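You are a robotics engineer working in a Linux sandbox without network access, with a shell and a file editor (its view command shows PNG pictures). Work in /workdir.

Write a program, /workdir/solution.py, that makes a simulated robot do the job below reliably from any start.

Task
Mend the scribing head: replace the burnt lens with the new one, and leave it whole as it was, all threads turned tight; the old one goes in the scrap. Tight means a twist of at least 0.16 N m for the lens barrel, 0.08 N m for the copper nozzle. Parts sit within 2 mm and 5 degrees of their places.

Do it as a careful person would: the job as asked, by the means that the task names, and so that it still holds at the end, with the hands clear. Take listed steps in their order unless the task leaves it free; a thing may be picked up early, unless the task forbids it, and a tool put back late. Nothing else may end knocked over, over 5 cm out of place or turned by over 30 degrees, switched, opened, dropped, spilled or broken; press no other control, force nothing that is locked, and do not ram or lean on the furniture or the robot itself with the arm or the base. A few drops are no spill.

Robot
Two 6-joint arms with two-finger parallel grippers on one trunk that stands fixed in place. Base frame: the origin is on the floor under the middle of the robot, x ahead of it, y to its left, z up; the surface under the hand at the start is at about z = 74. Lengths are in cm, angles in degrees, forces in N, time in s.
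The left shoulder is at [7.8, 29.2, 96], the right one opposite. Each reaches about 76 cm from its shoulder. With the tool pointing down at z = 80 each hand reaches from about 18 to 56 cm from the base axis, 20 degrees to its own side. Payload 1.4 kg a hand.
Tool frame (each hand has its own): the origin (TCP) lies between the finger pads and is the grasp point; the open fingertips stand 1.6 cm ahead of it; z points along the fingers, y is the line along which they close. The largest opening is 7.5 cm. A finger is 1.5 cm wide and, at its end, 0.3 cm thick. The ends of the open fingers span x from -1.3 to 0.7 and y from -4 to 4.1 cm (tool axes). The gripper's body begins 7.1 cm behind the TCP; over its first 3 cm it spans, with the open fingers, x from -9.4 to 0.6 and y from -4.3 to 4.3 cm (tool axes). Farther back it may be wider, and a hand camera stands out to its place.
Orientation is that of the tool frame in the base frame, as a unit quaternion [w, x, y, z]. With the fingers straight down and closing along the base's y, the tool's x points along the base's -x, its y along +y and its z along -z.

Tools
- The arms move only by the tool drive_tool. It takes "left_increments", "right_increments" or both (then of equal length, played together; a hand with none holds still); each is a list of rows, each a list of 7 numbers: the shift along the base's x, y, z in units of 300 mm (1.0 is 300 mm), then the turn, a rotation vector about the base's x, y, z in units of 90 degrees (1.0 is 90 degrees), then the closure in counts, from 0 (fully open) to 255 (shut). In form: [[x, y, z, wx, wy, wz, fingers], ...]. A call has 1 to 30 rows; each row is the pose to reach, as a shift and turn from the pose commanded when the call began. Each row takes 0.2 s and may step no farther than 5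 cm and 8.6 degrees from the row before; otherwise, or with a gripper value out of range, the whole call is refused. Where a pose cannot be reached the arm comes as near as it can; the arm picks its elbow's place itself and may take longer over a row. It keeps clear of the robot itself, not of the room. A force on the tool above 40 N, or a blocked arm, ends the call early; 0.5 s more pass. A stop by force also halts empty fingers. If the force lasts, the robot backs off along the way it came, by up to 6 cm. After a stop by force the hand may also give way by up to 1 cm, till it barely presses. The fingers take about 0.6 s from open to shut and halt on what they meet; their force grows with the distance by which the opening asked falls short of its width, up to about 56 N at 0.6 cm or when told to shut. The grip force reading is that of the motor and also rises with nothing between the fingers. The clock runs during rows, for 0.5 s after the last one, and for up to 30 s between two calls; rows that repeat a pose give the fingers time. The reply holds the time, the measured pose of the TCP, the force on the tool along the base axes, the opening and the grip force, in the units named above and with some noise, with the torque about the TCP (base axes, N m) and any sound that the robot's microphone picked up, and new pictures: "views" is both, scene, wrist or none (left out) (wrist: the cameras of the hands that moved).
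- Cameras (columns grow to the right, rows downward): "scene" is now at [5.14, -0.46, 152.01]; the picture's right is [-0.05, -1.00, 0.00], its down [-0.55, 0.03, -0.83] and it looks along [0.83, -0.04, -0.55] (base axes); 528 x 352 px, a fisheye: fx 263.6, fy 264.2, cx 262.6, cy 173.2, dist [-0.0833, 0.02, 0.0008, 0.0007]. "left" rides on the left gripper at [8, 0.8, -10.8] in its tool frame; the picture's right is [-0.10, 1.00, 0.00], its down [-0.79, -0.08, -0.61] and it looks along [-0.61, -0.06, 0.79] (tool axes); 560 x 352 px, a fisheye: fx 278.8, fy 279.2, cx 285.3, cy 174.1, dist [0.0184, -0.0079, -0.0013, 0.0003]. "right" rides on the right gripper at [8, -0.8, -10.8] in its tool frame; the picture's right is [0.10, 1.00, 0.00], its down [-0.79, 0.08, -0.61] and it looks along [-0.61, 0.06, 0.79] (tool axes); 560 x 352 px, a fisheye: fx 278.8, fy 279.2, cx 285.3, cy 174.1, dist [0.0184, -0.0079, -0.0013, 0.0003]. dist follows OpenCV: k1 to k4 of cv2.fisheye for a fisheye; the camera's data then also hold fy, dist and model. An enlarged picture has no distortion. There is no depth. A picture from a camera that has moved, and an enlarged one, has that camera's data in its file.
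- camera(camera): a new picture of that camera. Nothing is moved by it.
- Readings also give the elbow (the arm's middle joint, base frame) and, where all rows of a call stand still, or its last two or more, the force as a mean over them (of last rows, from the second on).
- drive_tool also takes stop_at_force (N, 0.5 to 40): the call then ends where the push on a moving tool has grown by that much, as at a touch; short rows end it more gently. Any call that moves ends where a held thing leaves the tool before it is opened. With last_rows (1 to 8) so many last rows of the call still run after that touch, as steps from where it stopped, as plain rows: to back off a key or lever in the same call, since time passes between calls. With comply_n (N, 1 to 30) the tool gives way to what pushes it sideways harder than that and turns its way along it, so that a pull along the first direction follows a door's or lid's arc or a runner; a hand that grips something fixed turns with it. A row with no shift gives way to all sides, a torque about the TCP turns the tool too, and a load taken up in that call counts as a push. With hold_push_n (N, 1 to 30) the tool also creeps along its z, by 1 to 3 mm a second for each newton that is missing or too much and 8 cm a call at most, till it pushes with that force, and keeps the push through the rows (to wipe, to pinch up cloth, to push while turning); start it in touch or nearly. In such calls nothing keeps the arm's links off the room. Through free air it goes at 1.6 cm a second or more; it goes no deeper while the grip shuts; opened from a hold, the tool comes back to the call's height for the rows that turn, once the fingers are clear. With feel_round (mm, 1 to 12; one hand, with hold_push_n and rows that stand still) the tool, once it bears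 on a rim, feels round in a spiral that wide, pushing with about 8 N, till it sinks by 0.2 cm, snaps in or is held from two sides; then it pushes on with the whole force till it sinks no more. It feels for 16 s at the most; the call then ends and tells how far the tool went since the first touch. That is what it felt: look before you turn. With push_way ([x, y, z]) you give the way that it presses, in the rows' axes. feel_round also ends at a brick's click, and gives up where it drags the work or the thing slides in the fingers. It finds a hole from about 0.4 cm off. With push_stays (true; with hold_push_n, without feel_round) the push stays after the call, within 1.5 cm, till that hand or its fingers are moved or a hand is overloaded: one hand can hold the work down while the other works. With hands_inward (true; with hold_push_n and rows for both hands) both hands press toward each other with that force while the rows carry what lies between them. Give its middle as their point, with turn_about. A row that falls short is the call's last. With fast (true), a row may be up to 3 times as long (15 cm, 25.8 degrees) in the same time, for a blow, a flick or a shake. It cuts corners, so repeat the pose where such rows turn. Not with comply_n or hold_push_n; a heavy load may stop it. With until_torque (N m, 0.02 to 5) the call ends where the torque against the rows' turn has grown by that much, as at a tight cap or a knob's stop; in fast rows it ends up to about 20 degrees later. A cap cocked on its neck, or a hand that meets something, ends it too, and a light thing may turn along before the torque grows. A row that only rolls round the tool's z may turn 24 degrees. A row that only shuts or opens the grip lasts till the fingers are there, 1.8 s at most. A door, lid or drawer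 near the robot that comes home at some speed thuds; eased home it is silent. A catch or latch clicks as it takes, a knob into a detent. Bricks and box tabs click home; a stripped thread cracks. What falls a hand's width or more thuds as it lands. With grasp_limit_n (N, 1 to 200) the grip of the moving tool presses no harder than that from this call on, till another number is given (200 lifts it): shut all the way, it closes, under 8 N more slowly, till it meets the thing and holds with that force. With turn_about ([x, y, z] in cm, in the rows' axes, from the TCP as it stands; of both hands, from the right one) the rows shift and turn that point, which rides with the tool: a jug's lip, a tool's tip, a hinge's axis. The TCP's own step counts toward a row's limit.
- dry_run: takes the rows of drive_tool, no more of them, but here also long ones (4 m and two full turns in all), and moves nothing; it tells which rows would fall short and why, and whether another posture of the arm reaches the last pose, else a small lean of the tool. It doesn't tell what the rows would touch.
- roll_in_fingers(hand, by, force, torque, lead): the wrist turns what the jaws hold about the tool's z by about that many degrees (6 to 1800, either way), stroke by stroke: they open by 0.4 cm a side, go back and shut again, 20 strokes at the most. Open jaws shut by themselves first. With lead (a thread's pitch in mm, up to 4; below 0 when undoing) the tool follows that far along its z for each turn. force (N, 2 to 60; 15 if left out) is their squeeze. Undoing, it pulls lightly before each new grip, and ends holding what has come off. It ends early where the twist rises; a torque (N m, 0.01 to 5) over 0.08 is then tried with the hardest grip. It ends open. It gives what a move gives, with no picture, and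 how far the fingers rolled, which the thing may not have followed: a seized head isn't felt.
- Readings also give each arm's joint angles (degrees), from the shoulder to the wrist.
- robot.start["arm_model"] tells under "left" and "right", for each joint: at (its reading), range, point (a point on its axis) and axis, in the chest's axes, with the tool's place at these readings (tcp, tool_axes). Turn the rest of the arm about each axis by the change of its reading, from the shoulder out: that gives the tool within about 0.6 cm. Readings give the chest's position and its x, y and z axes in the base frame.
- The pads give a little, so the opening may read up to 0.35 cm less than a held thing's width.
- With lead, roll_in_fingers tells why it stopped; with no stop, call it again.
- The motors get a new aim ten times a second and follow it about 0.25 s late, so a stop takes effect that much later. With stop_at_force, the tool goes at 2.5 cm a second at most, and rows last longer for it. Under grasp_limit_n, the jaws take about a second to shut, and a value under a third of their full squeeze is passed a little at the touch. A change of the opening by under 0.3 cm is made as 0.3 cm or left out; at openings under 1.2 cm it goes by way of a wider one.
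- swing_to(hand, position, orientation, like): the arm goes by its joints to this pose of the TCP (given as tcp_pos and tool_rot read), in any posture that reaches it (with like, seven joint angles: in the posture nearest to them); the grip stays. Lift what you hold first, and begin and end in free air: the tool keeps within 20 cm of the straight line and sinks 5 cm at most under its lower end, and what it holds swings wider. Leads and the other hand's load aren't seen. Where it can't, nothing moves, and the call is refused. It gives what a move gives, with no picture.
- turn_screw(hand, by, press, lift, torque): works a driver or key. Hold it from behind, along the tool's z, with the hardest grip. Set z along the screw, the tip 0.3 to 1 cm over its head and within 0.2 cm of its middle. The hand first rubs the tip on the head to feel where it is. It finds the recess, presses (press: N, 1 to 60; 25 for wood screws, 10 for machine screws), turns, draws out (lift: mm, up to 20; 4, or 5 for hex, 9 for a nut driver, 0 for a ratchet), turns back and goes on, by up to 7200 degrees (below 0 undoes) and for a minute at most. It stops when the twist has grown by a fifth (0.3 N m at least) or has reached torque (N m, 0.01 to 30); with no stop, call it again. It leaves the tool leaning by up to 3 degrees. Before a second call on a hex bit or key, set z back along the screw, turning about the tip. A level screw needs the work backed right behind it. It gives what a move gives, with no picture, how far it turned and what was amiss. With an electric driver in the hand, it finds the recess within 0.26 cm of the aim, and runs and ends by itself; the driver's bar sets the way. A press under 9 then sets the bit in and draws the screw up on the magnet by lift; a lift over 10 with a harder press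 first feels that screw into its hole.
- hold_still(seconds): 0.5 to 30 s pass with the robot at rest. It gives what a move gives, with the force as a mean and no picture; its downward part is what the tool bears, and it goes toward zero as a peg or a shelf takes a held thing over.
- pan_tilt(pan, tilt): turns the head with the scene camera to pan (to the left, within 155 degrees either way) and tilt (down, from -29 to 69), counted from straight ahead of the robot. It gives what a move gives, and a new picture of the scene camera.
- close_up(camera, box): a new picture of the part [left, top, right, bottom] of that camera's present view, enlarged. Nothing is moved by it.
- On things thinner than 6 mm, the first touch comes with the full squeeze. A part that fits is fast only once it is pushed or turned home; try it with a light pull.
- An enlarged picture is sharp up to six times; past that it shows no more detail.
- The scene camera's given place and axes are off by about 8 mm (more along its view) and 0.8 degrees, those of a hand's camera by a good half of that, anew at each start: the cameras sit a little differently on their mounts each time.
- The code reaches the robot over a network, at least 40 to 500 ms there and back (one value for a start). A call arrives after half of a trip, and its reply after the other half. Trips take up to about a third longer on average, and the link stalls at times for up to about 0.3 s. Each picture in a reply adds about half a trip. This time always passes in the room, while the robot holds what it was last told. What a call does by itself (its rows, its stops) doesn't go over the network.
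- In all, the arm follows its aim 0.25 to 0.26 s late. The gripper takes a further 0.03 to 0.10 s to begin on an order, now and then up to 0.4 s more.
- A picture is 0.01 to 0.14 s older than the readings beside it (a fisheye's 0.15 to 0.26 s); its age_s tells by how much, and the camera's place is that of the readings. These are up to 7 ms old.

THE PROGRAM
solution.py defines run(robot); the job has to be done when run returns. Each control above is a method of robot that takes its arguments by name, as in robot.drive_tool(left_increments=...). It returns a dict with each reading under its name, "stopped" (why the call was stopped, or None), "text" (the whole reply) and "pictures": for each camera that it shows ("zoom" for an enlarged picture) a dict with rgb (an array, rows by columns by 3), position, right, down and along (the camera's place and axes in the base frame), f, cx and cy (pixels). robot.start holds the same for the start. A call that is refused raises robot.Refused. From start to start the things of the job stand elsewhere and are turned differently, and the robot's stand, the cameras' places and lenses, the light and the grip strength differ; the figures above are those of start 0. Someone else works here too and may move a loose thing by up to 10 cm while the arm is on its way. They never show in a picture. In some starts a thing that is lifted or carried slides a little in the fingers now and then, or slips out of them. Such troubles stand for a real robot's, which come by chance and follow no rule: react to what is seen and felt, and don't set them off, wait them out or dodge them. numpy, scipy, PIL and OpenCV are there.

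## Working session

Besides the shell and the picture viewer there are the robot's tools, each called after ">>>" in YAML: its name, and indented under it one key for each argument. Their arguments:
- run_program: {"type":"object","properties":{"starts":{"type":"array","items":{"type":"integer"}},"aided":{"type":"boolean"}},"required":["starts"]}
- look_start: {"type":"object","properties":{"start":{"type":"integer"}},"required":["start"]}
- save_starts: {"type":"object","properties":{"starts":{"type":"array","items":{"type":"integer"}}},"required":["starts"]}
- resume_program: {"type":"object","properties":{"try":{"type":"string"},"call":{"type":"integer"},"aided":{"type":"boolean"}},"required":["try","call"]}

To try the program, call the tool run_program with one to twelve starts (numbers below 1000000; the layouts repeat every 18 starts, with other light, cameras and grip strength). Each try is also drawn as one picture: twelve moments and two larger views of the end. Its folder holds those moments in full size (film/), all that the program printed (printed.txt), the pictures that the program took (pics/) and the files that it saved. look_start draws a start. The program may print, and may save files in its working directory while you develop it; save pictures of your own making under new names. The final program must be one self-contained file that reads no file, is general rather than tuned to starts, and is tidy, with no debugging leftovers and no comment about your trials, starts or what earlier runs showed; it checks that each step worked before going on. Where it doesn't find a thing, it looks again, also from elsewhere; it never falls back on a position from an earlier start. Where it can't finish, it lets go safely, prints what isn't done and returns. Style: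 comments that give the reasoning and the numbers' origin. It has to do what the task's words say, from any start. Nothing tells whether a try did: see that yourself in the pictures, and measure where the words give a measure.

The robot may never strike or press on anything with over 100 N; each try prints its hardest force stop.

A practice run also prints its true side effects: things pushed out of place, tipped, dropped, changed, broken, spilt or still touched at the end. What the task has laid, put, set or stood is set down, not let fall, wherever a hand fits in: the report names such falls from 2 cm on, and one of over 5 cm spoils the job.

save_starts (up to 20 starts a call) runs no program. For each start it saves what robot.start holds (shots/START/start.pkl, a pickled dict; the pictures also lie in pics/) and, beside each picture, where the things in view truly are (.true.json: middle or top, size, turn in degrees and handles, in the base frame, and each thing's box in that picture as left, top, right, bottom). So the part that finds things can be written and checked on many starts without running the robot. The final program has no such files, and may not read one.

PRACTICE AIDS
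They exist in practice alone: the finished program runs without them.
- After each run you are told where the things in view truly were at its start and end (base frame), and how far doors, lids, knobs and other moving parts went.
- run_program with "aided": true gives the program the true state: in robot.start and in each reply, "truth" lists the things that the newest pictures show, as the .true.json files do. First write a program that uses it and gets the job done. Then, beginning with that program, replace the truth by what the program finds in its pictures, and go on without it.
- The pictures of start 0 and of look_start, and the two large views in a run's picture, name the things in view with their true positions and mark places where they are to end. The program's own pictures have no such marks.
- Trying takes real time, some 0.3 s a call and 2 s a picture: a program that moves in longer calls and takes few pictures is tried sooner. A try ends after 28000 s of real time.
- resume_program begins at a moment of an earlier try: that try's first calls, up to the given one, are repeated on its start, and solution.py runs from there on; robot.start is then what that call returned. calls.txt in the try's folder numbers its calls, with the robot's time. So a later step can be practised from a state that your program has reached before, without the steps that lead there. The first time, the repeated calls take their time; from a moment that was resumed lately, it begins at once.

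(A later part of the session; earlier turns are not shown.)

>>> run_program:
  starts: [18,19,20,21,22,23,24,25,26,27,28,29]
  aided: true

```text
start 18: the program ran to its end; ended at 7 s after 5 calls; force stops 0; side effects: none; picture: runs/013_start18/film.png
truly, at the start (base frame, cm): scribing head middle [46.8, 2.8, 76.6], turned -51.0 degrees; lens middle [47.2, -7.5, 74.9], turned -57.0 degrees; lens barrel middle [46.8, 2.8, 82.7], turned -51.0 degrees; copper nozzle middle [46.8, 2.8, 87.5], turned -51.0 degrees; scrap top [48.6, 22.3, 74.4], turned 54.0 degrees; scrap tray middle [48.6, 22.3, 75.1], turned -126.0 degrees; lens coaster middle [48.5, -16.0, 74.3], turned -90.0 degrees; red hose plug middle [40.3, 46.8, 74.7], turned -180.0 degrees; green hose plug middle [36.1, 48.3, 74.7], turned -180.0 degrees; yellow hose plug middle [44.5, 48.3, 74.7], turned -180.0 degrees; leaflet middle [67.0, 1.0, 88.3], turned -90.0 degrees; white hose plug middle [48.7, 46.8, 74.7], turned -180.0 degrees
truly, at the end (base frame, cm): scribing head middle [46.8, 2.8, 76.6], turned -51.0 degrees; lens middle [47.2, -7.5, 74.9], turned -57.0 degrees; lens barrel middle [46.8, 2.8, 82.7], turned -51.0 degrees; copper nozzle middle [46.8, 2.8, 87.5], turned -51.0 degrees; scrap top [48.6, 22.3, 74.4], turned 54.0 degrees; green hose plug middle [36.1, 48.3, 74.7], turned -180.0 degrees; red hose plug middle [40.3, 46.8, 74.7], turned -180.0 degrees; yellow hose plug middle [44.5, 48.3, 74.7], turned -180.0 degrees; white hose plug middle [48.7, 46.8, 74.7], turned -180.0 degrees; scrap tray middle [48.6, 22.3, 75.1], turned -126.0 degrees; blue hose plug middle [52.9, 48.3, 74.7], turned -180.0 degrees; lens coaster middle [48.5, -16.0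, 74.3], turned -90.0 degrees
[1] left t 2.2 T [ 28.68  38.04 101.16] hd 19.9 lag [ 0.14 -0.16  0.16  0.13 -0.09 -0.08] F [-2.5 -0.8 -2.3] M [-0.06 -0.05 -0.01] open 7.5 g 0.1 stop None 
[2] right t 5.1 T [ 28.61 -38.06 101.  ] hd -20.1 lag [ 0.05  0.16  0.   -0.13 -0.09 -0.15] F [-1.3  0.6 -1.2] M [-0.01  0.03  0.  ] open 7.5 g 0.1 stop None

start 19: the program ran to its end; ended at 6 s after 5 calls; force stops 0; side effects: none; picture: runs/013_start19/film.png
truly, at the start (base frame, cm): scribing head middle [33.2, -6.2, 76.6], turned -47.0 degrees; lens middle [50.5, -28.8, 74.9], turned 18.0 degrees; lens barrel middle [33.2, -6.2, 82.7], turned -47.0 degrees; copper nozzle middle [33.2, -6.2, 87.5], turned -47.0 degrees; scrap top [40.7, 15.5, 74.4], turned 96.0 degrees; lens coaster middle [43.5, -21.0, 74.3], turned -90.0 degrees; scrap tray middle [40.7, 15.5, 75.1], turned -84.0 degrees; leaflet middle [61.4, -0.3, 88.3], turned -88.0 degrees; red hose plug middle [35.3, 41.8, 74.7], turned -180.0 degrees
truly, at the end (base frame, cm): scribing head middle [33.2, -6.2, 76.6], turned -47.0 degrees; lens middle [50.5, -28.8, 74.9], turned 18.0 degrees; lens barrel middle [33.2, -6.2, 82.7], turned -47.0 degrees; copper nozzle middle [33.2, -6.2, 87.5], turned -47.0 degrees; scrap top [40.7, 15.5, 74.4], turned 96.0 degrees; green hose plug middle [31.1, 43.3, 74.7], turned -180.0 degrees; red hose plug middle [35.3, 41.8, 74.7], turned -180.0 degrees; yellow hose plug middle [39.5, 43.3, 74.7], turned -180.0 degrees; white hose plug middle [43.7, 41.8, 74.7], turned -180.0 degrees; blue hose plug middle [47.9, 43.3, 74.7], turned -180.0 degrees; lens coaster middle [43.5, -21.0, 74.3], turned -90.0 degrees; scrap tray middle [40.7, 15.5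, 75.1], turned -84.0 degrees
[1] left t 2.7 T [ 28.43  38.14 101.19] hd 20.0 lag [-0.1  -0.1   0.19  0.15 -0.21  0.04] F [-0.4  0.2  0.2] M [ 0.03 -0.01  0.06] open 7.5 g 0.0 stop None 
[2] right t 4.9 T [ 28.66 -38.18 100.82] hd -20.3 lag [ 0.11 -0.   -0.18 -0.36 -0.05 -0.28] F [-2.3  0.6 -1.6] M [-0.01  0.02 -0.05] open 7.5 g 0.0 stop None

start 20: the program ran to its end; ended at 6 s after 5 calls; force stops 0; side effects: none; picture: runs/013_start20/film.png
truly, at the start (base frame, cm): scribing head middle [40.4, -15.5, 76.6], turned -141.0 degrees; lens middle [36.5, -33.1, 74.9], turned 148.0 degrees; lens barrel middle [40.4, -15.5, 82.7], turned -141.0 degrees; copper nozzle middle [40.4, -15.5, 87.5], turned -141.0 degrees; scrap top [42.3, 2.1, 74.4], turned 108.0 degrees; red hose plug middle [35.3, 36.8, 74.7], turned -180.0 degrees; green hose plug middle [31.1, 38.3, 74.7], turned -180.0 degrees; yellow hose plug middle [39.5, 38.3, 74.7], turned -180.0 degrees; lens coaster middle [43.5, -26.0, 74.3], turned -90.0 degrees; white hose plug middle [43.7, 36.8, 74.7], turned -180.0 degrees; blue hose plug middle [47.9, 38.3, 74.7], turned -180.0 degrees; leaflet middle [60.5, -12.2, 88.3], turned -94.0 degrees; scrap tray middle [42.3, 2.1, 75.1], turned -72.0 degrees
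truly, at the end (base frame, cm): scribing head middle [40.4, -15.5, 76.6], turned -141.0 degrees; lens middle [36.5, -33.1, 74.9], turned 148.0 degrees; lens barrel middle [40.4, -15.5, 82.7], turned -141.0 degrees; copper nozzle middle [40.4, -15.5, 87.5], turned -141.0 degrees; scrap top [42.3, 2.1, 74.4], turned 108.0 degrees; green hose plug middle [31.1, 38.3, 74.7], turned -180.0 degrees; red hose plug middle [35.3, 36.8, 74.7], turned -180.0 degrees; yellow hose plug middle [39.5, 38.3, 74.7], turned -180.0 degrees; white hose plug middle [43.7, 36.8, 74.7], turned -180.0 degrees; blue hose plug middle [47.9, 38.3, 74.7], turned -180.0 degrees; lens coaster middle [43.5, -26.0, 74.3], turned -90.0 degrees; leaflet middle [60.5, -12.2, 88.3], turned -94.0 degrees
[1] left t 1.7 T [ 28.56  38.16 100.98] hd 19.8 lag [-0.01 -0.07 -0.02  0.21  0.15 -0.19] F [-1.1 -0.6 -1.1] M [ 0.02 -0.03  0.03] open 7.5 g 0.0 stop None 
[2] right t 3.7 T [ 28.62 -38.2  100.96] hd -20.1 lag [ 0.05 -0.01 -0.04 -0.34  0.06 -0.15] F [-4.1  2.8 -1.7] M [-0.01  0.03  0.  ] open 7.5 g 0.0 stop None

start 21: the program ran to its end; ended at 7 s after 5 calls; force stops 0; side effects: none; picture: runs/013_start21/film.png
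truly, at the start (base frame, cm): scribing head middle [47.1, -8.3, 76.6], turned -146.0 degrees; lens middle [52.9, -21.8, 74.9], turned 159.0 degrees; lens barrel middle [47.1, -8.3, 82.7], turned -146.0 degrees; copper nozzle middle [47.1, -8.3, 87.5], turned -146.0 degrees; scrap top [45.8, 7.3, 74.4], turned 116.0 degrees; scrap tray middle [45.8, 7.3, 75.1], turned -64.0 degrees; lens coaster middle [48.5, -31.0, 74.3], turned -90.0 degrees; leaflet middle [66.3, -14.3, 88.3], turned -91.0 degrees; green hose plug middle [36.1, 33.3, 74.7], turned -180.0 degrees; red hose plug middle [40.3, 31.8, 74.7], turned -180.0 degrees; yellow hose plug middle [44.5, 33.3, 74.7], turned -180.0 degrees; white hose plug middle [48.7, 31.8, 74.7], turned -180.0 degrees
truly, at the end (base frame, cm): scribing head middle [47.1, -8.3, 76.6], turned -146.0 degrees; lens middle [52.9, -21.8, 74.9], turned 159.0 degrees; lens barrel middle [47.1, -8.3, 82.7], turned -146.0 degrees; copper nozzle middle [47.1, -8.3, 87.5], turned -146.0 degrees; scrap top [45.8, 7.3, 74.4], turned 116.0 degrees; green hose plug middle [36.1, 33.3, 74.7], turned -180.0 degrees; red hose plug middle [40.3, 31.8, 74.7], turned -180.0 degrees; yellow hose plug middle [44.5, 33.3, 74.7], turned -180.0 degrees; white hose plug middle [48.7, 31.8, 74.7], turned -180.0 degrees; lens coaster middle [48.5, -31.0, 74.3], turned -90.0 degrees; blue hose plug middle [52.9, 33.3, 74.7], turned -180.0 degrees; scrap tray middle [45.8, 7.3, 75.1], turned -64.0 degrees
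[1] left t 2.9 T [ 28.46  38.34 100.98] hd 20.3 lag [-0.1   0.13 -0.02  0.13 -0.09  0.28] F [-1.9 -0.8 -0.9] M [ 0.03 -0.04  0.01] open 7.49 g 0.1 stop None 
[2] right t 5.2 T [ 28.84 -38.27 101.02] hd -20.1 lag [ 0.26 -0.06  0.02 -0.34  0.06 -0.15] F [ 0.5 -1.1  0.8] M [-0.02 -0.01  0.01] open 7.49 g 0.1 stop None

start 22: the program ran to its end; ended at 6 s after 5 calls; force stops 0; side effects: none; picture: runs/013_start22/film.png
truly, at the start (base frame, cm): scribing head middle [26.5, -18.7, 76.6], turned -86.0 degrees; lens middle [42.3, -16.5, 74.9], turned -119.0 degrees; lens barrel middle [26.5, -18.7, 82.7], turned -86.0 degrees; copper nozzle middle [26.5, -18.7, 87.5], turned -86.0 degrees; scrap top [34.1, 7.9, 74.4], turned 85.0 degrees; red hose plug middle [30.3, 36.8, 74.7], turned -180.0 degrees; yellow hose plug middle [34.5, 38.3, 74.7], turned -180.0 degrees; green hose plug middle [26.1, 38.3, 74.7], turned -180.0 degrees; white hose plug middle [38.7, 36.8, 74.7], turned -180.0 degrees; blue hose plug middle [42.9, 38.3, 74.7], turned -180.0 degrees; lens coaster middle [38.5, -26.0, 74.3], turned -90.0 degrees; scrap tray middle [34.1, 7.9, 75.1], turned -95.0 degrees; leaflet middle [55.8, -13.0, 88.3], turned -91.0 degrees
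truly, at the end (base frame, cm): scribing head middle [26.5, -18.7, 76.6], turned -86.0 degrees; lens middle [42.3, -16.5, 74.9], turned -119.0 degrees; lens barrel middle [26.5, -18.7, 82.7], turned -86.0 degrees; copper nozzle middle [26.5, -18.7, 87.5], turned -86.0 degrees; scrap top [34.1, 7.9, 74.4], turned 85.0 degrees; green hose plug middle [26.1, 38.3, 74.7], turned -180.0 degrees; red hose plug middle [30.3, 36.8, 74.7], turned -180.0 degrees; yellow hose plug middle [34.5, 38.3, 74.7], turned -180.0 degrees; white hose plug middle [38.7, 36.8, 74.7], turned -180.0 degrees; blue hose plug middle [42.9, 38.3, 74.7], turned -180.0 degrees; lens coaster middle [38.5, -26.0, 74.3], turned -90.0 degrees; leaflet middle [55.8, -13.0, 88.3], turned -91.0 degrees; scrap tray middle [34.1, 7.9, 75.1], turned -95.0 degrees
[1] left t 1.6 T [ 28.69  38.27 101.19] hd 20.1 lag [0.15 0.05 0.19 0.11 0.02 0.15] F [-0.6  0.   0.1] M [0.01 0.02 0.  ] open 7.5 g 0.1 stop None 
[2] right t 3.4 T [ 28.47 -38.17 100.94] hd -19.8 lag [-0.07  0.03 -0.06 -0.02 -0.11  0.19] F [ 4.2 -2.   1.8] M [ 0.03 -0.03  0.03] open 7.5 g 0.1 stop None

start 23: the program crashed; ended at 2 s after 1 calls; force stops 0; side effects: none; picture: runs/013_start23/film.png
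truly, at the start (base frame, cm): scribing head middle [29.6, 8.6, 76.6], turned -17.0 degrees; lens middle [32.1, 23.0, 74.9], turned -17.0 degrees; lens barrel middle [29.6, 8.6, 82.7], turned -17.0 degrees; copper nozzle middle [29.6, 8.6, 87.5], turned -17.0 degrees; scrap top [22.0, 39.6, 74.4], turned 131.0 degrees; scrap tray middle [22.0, 39.6, 75.1], turned -49.0 degrees; leaflet middle [51.5, 27.9, 88.3], turned -45.0 degrees; lens coaster middle [45.6, 8.8, 74.3], turned -45.0 degrees; white hose plug middle [1.4, 53.4, 74.7], turned -135.0 degrees; blue hose plug middle [3.3, 57.4, 74.7], turned -135.0 degrees; yellow hose plug middle [-2.6, 51.5, 74.7], turned -135.0 degrees
truly, at the end (base frame, cm): scribing head middle [29.6, 8.6, 76.6], turned -17.0 degrees; lens middle [32.1, 23.0, 74.9], turned -17.0 degrees; lens barrel middle [29.6, 8.6, 82.7], turned -17.0 degrees; copper nozzle middle [29.6, 8.6, 87.5], turned -17.0 degrees; scrap top [22.0, 39.6, 74.4], turned 131.0 degrees; scrap tray middle [22.0, 39.6, 75.1], turned -49.0 degrees; leaflet middle [51.5, 27.9, 88.3], turned -45.0 degrees; white hose plug middle [1.4, 53.4, 74.7], turned -135.0 degrees; blue hose plug middle [3.3, 57.4, 74.7], turned -135.0 degrees; lens coaster middle [45.6, 8.8, 74.3], turned -45.0 degrees; yellow hose plug middle [-2.6, 51.5, 74.7], turned -135.0 degrees
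[1] left t 1.8 T [ 28.43  38.33 100.98] hd 19.8 lag [-0.11  0.11 -0.02  0.09  0.13 -0.19] F [-1.4 -0.3 -1. ] M [ 0.01 -0.01  0.  ] open 7.5 g 0.0 stop None 
Traceback (most recent call last):
  File "solution.py", line 675, in run
    try: main(robot)
         ~~~~^^^^^^^
  File "solution.py", line 682, in main
    st=arm.follow(line(T,up,4)+line(up,goal,4,8)); show(arm,side)
  File "solution.py", line 556, in follow
    raise Trouble(f"a pose is out of the {self.side} arm's reach")
<run_path>.Trouble: a pose is out of the right arm's reach

start 24: the program ran to its end; ended at 6 s after 5 calls; force stops 0; side effects: none; picture: runs/013_start24/film.png
truly, at the start (base frame, cm): scribing head middle [47.6, 3.4, 76.6], turned -56.0 degrees; lens middle [53.4, 13.4, 74.9], turned -118.0 degrees; lens barrel middle [47.6, 3.4, 82.7], turned -56.0 degrees; copper nozzle middle [47.6, 3.4, 87.5], turned -56.0 degrees; scrap top [36.5, 22.0, 74.4], turned 119.0 degrees; scrap tray middle [36.5, 22.0, 75.1], turned -61.0 degrees; leaflet middle [59.2, 35.5, 88.3], turned -45.0 degrees; lens coaster middle [59.8, 8.8, 74.3], turned -45.0 degrees
truly, at the end (base frame, cm): scribing head middle [47.6, 3.4, 76.6], turned -56.0 degrees; lens middle [53.4, 13.4, 74.9], turned -118.0 degrees; lens barrel middle [47.6, 3.4, 82.7], turned -56.0 degrees; copper nozzle middle [47.6, 3.4, 87.5], turned -56.0 degrees; scrap top [36.5, 22.0, 74.4], turned 119.0 degrees; scrap tray middle [36.5, 22.0, 75.1], turned -61.0 degrees; white hose plug middle [15.5, 53.4, 74.7], turned -135.0 degrees; blue hose plug middle [17.5, 57.4, 74.7], turned -135.0 degrees; leaflet middle [59.2, 35.5, 88.3], turned -45.0 degrees
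[1] left t 2.2 T [ 28.58  38.22 100.84] hd 20.1 lag [ 0.02  0.01 -0.16  0.06 -0.34  0.15] F [-1.7 -0.5  0.1] M [0.04 0.   0.03] open 7.49 g 0.1 stop None 
[2] right t 4.8 T [ 28.66 -38.14 101.  ] hd -20.0 lag [ 0.1   0.07  0.   -0.15 -0.21 -0.04] F [-0.2  0.1 -0.1] M [ 0.    0.03 -0.03] open 7.49 g 0.0 stop None

start 25: the program ran to its end; ended at 6 s after 5 calls; force stops 0; side effects: none; picture: runs/013_start25/film.png
truly, at the start (base frame, cm): scribing head middle [38.3, 9.0, 76.6], turned -123.0 degrees; lens middle [35.9, 22.1, 74.9], turned -139.0 degrees; lens barrel middle [38.3, 9.0, 82.7], turned -123.0 degrees; copper nozzle middle [38.3, 9.0, 87.5], turned -123.0 degrees; scrap top [23.3, 31.5, 74.4], turned 115.0 degrees; leaflet middle [46.3, 33.0, 88.3], turned -44.0 degrees; scrap tray middle [23.3, 31.5, 75.1], turned -65.0 degrees; lens coaster middle [49.1, 5.3, 74.3], turned -45.0 degrees; white hose plug middle [4.9, 49.8, 74.7], turned -135.0 degrees; blue hose plug middle [6.8, 53.9, 74.7], turned -135.0 degrees
truly, at the end (base frame, cm): scribing head middle [38.3, 9.0, 76.6], turned -123.0 degrees; lens middle [35.9, 22.1, 74.9], turned -139.0 degrees; lens barrel middle [38.3, 9.0, 82.7], turned -123.0 degrees; copper nozzle middle [38.3, 9.0, 87.5], turned -123.0 degrees; scrap top [23.3, 31.5, 74.4], turned 115.0 degrees; leaflet middle [46.3, 33.0, 88.3], turned -44.0 degrees; scrap tray middle [23.3, 31.5, 75.1], turned -65.0 degrees; white hose plug middle [4.9, 49.8, 74.7], turned -135.0 degrees; blue hose plug middle [6.8, 53.9, 74.7], turned -135.0 degrees
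[1] left t 1.7 T [ 28.62  38.1  100.93] hd 20.1 lag [ 0.07 -0.1  -0.07  0.07  0.25  0.15] F [ 0.4 -0.5 -0.1] M [0.06 0.   0.01] open 7.51 g 0.2 stop None 
[2] right t 4.5 T [ 28.34 -38.13 101.02] hd -19.8 lag [-0.21  0.09  0.02 -0.25 -0.07  0.19] F [-1.8  1.1 -1.8] M [-0.01  0.   -0.02] open 7.51 g 0.1 stop None

start 26: the program ran to its end; ended at 7 s after 5 calls; force stops 0; side effects: none; picture: runs/013_start26/film.png
truly, at the start (base frame, cm): scribing head middle [48.2, -7.2, 76.6], turned -90.0 degrees; lens middle [61.4, -13.5, 74.9], turned -154.0 degrees; lens barrel middle [48.2, -7.2, 82.7], turned -90.0 degrees; copper nozzle middle [48.2, -7.2, 87.5], turned -90.0 degrees; scrap top [56.3, 9.1, 74.4], turned 83.0 degrees; scrap tray middle [56.3, 9.1, 75.1], turned -97.0 degrees; green hose plug middle [46.1, 33.3, 74.7], turned -180.0 degrees; lens coaster middle [58.5, -31.0, 74.3], turned -90.0 degrees; red hose plug middle [50.3, 31.8, 74.7], turned -180.0 degrees
truly, at the end (base frame, cm): scribing head middle [48.2, -7.2, 76.6], turned -90.0 degrees; lens middle [61.4, -13.5, 74.9], turned -154.0 degrees; lens barrel middle [48.2, -7.2, 82.7], turned -90.0 degrees; copper nozzle middle [48.2, -7.2, 87.5], turned -90.0 degrees; scrap top [56.3, 9.1, 74.4], turned 83.0 degrees; green hose plug middle [46.1, 33.3, 74.7], turned -180.0 degrees; red hose plug middle [50.3, 31.8, 74.7], turned -180.0 degrees; yellow hose plug middle [54.5, 33.3, 74.7], turned -180.0 degrees; lens coaster middle [58.5, -31.0, 74.3], turned -90.0 degrees; white hose plug middle [58.7, 31.8, 74.7], turned -180.0 degrees; blue hose plug middle [62.9, 33.3, 74.7], turned -180.0 degrees
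[1] left t 2.7 T [ 28.26  38.16 101.  ] hd 20.0 lag [-0.28 -0.05  0.    0.38 -0.17  0.04] F [-1.7 -1.4 -2. ] M [ 0.02 -0.02  0.02] open 7.5 g 0.0 stop None 
[2] right t 5.2 T [ 28.6  -38.41 100.98] hd -20.1 lag [ 0.04 -0.2  -0.02 -0.21  0.15 -0.15] F [-0.8  0.6 -0.2] M [ 0.01  0.04 -0.01] open 7.5 g 0.0 stop None

start 27: the program ran to its end; ended at 7 s after 5 calls; force stops 0; side effects: none; picture: runs/013_start27/film.png
truly, at the start (base frame, cm): scribing head middle [48.9, -9.5, 76.6], turned -61.0 degrees; lens middle [68.4, -8.0, 74.9], turned 19.0 degrees; lens barrel middle [48.9, -9.5, 82.7], turned -61.0 degrees; copper nozzle middle [48.9, -9.5, 87.5], turned -61.0 degrees; scrap top [39.1, 5.8, 74.4], turned 104.0 degrees; scrap tray middle [39.1, 5.8, 75.1], turned -76.0 degrees; red hose plug middle [20.2, 22.7, 74.7], turned -135.0 degrees; green hose plug middle [16.2, 20.8, 74.7], turned -135.0 degrees; yellow hose plug middle [22.1, 26.7, 74.7], turned -135.0 degrees; white hose plug middle [26.2, 28.6, 74.7], turned -135.0 degrees; blue hose plug middle [28.1, 32.7, 74.7], turned -135.0 degrees
truly, at the end (base frame, cm): scribing head middle [48.9, -9.5, 76.6], turned -61.0 degrees; lens middle [68.4, -8.0, 74.9], turned 19.0 degrees; lens barrel middle [48.9, -9.5, 82.7], turned -61.0 degrees; copper nozzle middle [48.9, -9.5, 87.5], turned -61.0 degrees; scrap top [39.1, 5.8, 74.4], turned 104.0 degrees; blue hose plug middle [28.1, 32.7, 74.7], turned -135.0 degrees; white hose plug middle [26.2, 28.6, 74.7], turned -135.0 degrees; yellow hose plug middle [22.1, 26.7, 74.7], turned -135.0 degrees; red hose plug middle [20.2, 22.7, 74.7], turned -135.0 degrees; green hose plug middle [16.2, 20.8, 74.7], turned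 -135.0 degrees; scrap tray middle [39.1, 5.8, 75.1], turned -76.0 degrees
[1] left t 2.8 T [ 28.61  38.33 100.93] hd 20.1 lag [ 0.06  0.13 -0.07  0.11  0.02  0.15] F [ 3.4 -0.2  1. ] M [0.03 0.01 0.06] open 7.51 g 0.1 stop None 
[2] right t 5.3 T [ 28.66 -38.25 100.83] hd -20.0 lag [ 0.11 -0.03 -0.17 -0.25 -0.07 -0.04] F [-2.1  0.9 -0.5] M [ 0.03  0.   -0.03] open 7.51 g 0.1 stop None

start 28: the program ran to its end; ended at 8 s after 5 calls; force stops 0; side effects: none; picture: runs/013_start28/film.png
truly, at the start (base frame, cm): scribing head middle [36.2, -5.1, 76.6], turned -114.0 degrees; lens middle [23.3, -7.0, 74.9], turned 128.0 degrees; lens barrel middle [36.2, -5.1, 82.7], turned -114.0 degrees; copper nozzle middle [36.2, -5.1, 87.5], turned -114.0 degrees; scrap top [37.0, 13.3, 74.4], turned 74.0 degrees; scrap tray middle [37.0, 13.3, 75.1], turned -106.0 degrees; lens coaster middle [38.5, -16.0, 74.3], turned -90.0 degrees; leaflet middle [54.4, -5.1, 88.3], turned -88.0 degrees
truly, at the end (base frame, cm): scribing head middle [36.2, -5.1, 76.6], turned -114.0 degrees; lens middle [23.3, -7.0, 74.9], turned 128.0 degrees; lens barrel middle [36.2, -5.1, 82.7], turned -114.0 degrees; copper nozzle middle [36.2, -5.1, 87.5], turned -114.0 degrees; scrap top [37.0, 13.3, 74.4], turned 74.0 degrees; red hose plug middle [30.3, 46.8, 74.7], turned -180.0 degrees; green hose plug middle [26.1, 48.3, 74.7], turned -180.0 degrees; yellow hose plug middle [34.5, 48.3, 74.7], turned -180.0 degrees; white hose plug middle [38.7, 46.8, 74.7], turned -180.0 degrees; blue hose plug middle [42.9, 48.3, 74.7], turned -180.0 degrees; lens coaster middle [38.5, -16.0, 74.3], turned -90.0 degrees; scrap tray middle [37.0, 13.3, 75.1], turned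 -106.0 degrees; leaflet middle [54.4, -5.1, 88.3], turned -88.0 degrees
[1] left t 2.9 T [ 28.49  38.31 100.92] hd 20.0 lag [-0.06  0.1  -0.08  0.23  0.04  0.04] F [-2.6 -1.1 -2.9] M [ 0.01 -0.01  0.  ] open 7.49 g 0.1 stop None 
[2] right t 5.7 T [ 28.46 -38.34 100.85] hd -20.3 lag [-0.09 -0.13 -0.15 -0.34  0.06 -0.28] F [-1.3  0.5 -1.6] M [-0.02  0.01 -0.01] open 7.49 g 0.1 stop None

start 29: the program ran to its end; ended at 7 s after 5 calls; force stops 0; side effects: none; picture: runs/013_start29/film.png
truly, at the start (base frame, cm): scribing head middle [40.3, -14.6, 76.6], turned -162.0 degrees; lens middle [40.3, -40.8, 74.9], turned 4.0 degrees; lens barrel middle [40.3, -14.6, 82.7], turned -162.0 degrees; copper nozzle middle [40.3, -14.6, 87.5], turned -162.0 degrees; scrap top [36.3, 4.5, 74.4], turned 85.0 degrees; scrap tray middle [36.3, 4.5, 75.1], turned -95.0 degrees; lens coaster middle [38.5, -36.0, 74.3], turned -90.0 degrees; red hose plug middle [30.3, 26.8, 74.7], turned -180.0 degrees; green hose plug middle [26.1, 28.3, 74.7], turned -180.0 degrees; leaflet middle [56.5, -14.3, 88.3], turned -89.0 degrees; yellow hose plug middle [34.5, 28.3, 74.7], turned -180.0 degrees; white hose plug middle [38.7, 26.8, 74.7], turned -180.0 degrees; blue hose plug middle [42.9, 28.3, 74.7], turned -180.0 degrees
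truly, at the end (base frame, cm): scribing head middle [40.3, -14.6, 76.6], turned -162.0 degrees; lens middle [40.3, -40.8, 74.9], turned 4.0 degrees; lens barrel middle [40.3, -14.6, 82.7], turned -162.0 degrees; copper nozzle middle [40.3, -14.6, 87.5], turned -162.0 degrees; scrap top [36.3, 4.5, 74.4], turned 85.0 degrees; green hose plug middle [26.1, 28.3, 74.7], turned -180.0 degrees; lens coaster middle [38.5, -36.0, 74.3], turned -90.0 degrees; red hose plug middle [30.3, 26.8, 74.7], turned -180.0 degrees; yellow hose plug middle [34.5, 28.3, 74.7], turned -180.0 degrees; white hose plug middle [38.7, 26.8, 74.7], turned -180.0 degrees; blue hose plug middle [42.9, 28.3, 74.7], turned -180.0 degrees; leaflet middle [56.5, -14.3, 88.3], turned -89.0 degrees; scrap tray middle [36.3, 4.5, 75.1], turned -95.0 degrees
[1] left t 3.0 T [ 28.62  38.2  101.13] hd 20.2 lag [ 0.06 -0.02  0.13 -0.07 -0.25  0.17] F [-3.2 -2.2 -2.5] M [-0.02 -0.05  0.04] open 7.5 g 0.1 stop None 
[2] right t 4.8 T [ 28.54 -38.21 101.02] hd -20.1 lag [-0.02 -0.01  0.02 -0.04 -0.23 -0.15] F [-2.7  0.5 -1.8] M [-0.01  0.01 -0.02] open 7.5 g 0.1 stop None
```

```bash
cd /workdir; ls -d --time-style=full-iso -l runs/0{1,2}*/log.pkl | cut -c30-; cat runs/0*_start{18,23,25}/printed.txt | cut -c1-200
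```

```text
8388 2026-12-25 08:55:15.011558240 +0000 runs/010_start2/log.pkl
5384 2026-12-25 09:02:01.467554289 +0000 runs/011_start2/log.pkl
7237 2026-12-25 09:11:03.399549021 +0000 runs/012_start2/log.pkl
4064 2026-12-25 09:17:03.767545517 +0000 runs/013_start18/log.pkl
3752 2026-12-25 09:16:03.467546104 +0000 runs/013_start19/log.pkl
3811 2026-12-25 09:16:03.573668223 +0000 runs/013_start20/log.pkl
4199 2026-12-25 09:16:59.757752888 +0000 runs/013_start21/log.pkl
4323 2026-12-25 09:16:59.055545563 +0000 runs/013_start22/log.pkl
0531 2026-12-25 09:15:55.135546185 +0000 runs/013_start23/log.pkl
1231 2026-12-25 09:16:36.847545779 +0000 runs/013_start24/log.pkl
1522 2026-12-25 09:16:31.611545830 +0000 runs/013_start25/log.pkl
2896 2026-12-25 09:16:37.573997305 +0000 runs/013_start26/log.pkl
3145 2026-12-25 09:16:05.473103623 +0000 runs/013_start27/log.pkl
4294 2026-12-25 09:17:05.591545500 +0000 runs/013_start28/log.pkl
4685 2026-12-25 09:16:32.527545821 +0000 runs/013_start29/log.pkl
[1] left t 2.2 T [ 28.68  38.04 101.16] hd 19.9 lag [ 0.14 -0.16  0.16  0.13 -0.09 -0.08] F [-2.5 -0.8 -2.3] M [-0.06 -0.05 -0.01] open 7.5 g 0.1 stop None 
[2] right t 5.1 T [ 28.61 -38.06 101.  ] hd -20.1 lag [ 0.05  0.16  0.   -0.13 -0.09 -0.15] F [-1.3  0.6 -1.2] M [-0.01  0.03  0.  ] open 7.5 g 0.1 stop None 
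[1] left t 1.8 T [ 28.43  38.33 100.98] hd 19.8 lag [-0.11  0.11 -0.02  0.09  0.13 -0.19] F [-1.4 -0.3 -1. ] M [ 0.01 -0.01  0.  ] open 7.5 g 0.0 stop None 
Traceback (most recent call last):
  File "solution.py", line 675, in run
    try: main(robot)
         ~~~~^^^^^^^
  File "solution.py", line 682, in main
    st=arm.follow(line(T,up,4)+line(up,goal,4,8)); show(arm,side)
  File "solution.py", line 556, in follow
    raise Trouble(f"a pose is out of the {self.side} arm's reach")
<run_path>.Trouble: a pose is out of the right arm's reach
[1] left t 1.7 T [ 28.62  38.1  100.93] hd 20.1 lag [ 0.07 -0.1  -0.07  0.07  0.25  0.15] F [ 0.4 -0.5 -0.1] M [0.06 0.   0.01] open 7.51 g 0.2 stop None 
[2] right t 4.5 T [ 28.34 -38.13 101.02] hd -19.8 lag [-0.21  0.09  0.02 -0.25 -0.07  0.19] F [-1.8  1.1 -1.8] M [-0.01  0.   -0.02] open 7.51 g 0.1 stop None ls: cannot access 'runs/02*/log.pkl': No such file or directory
```

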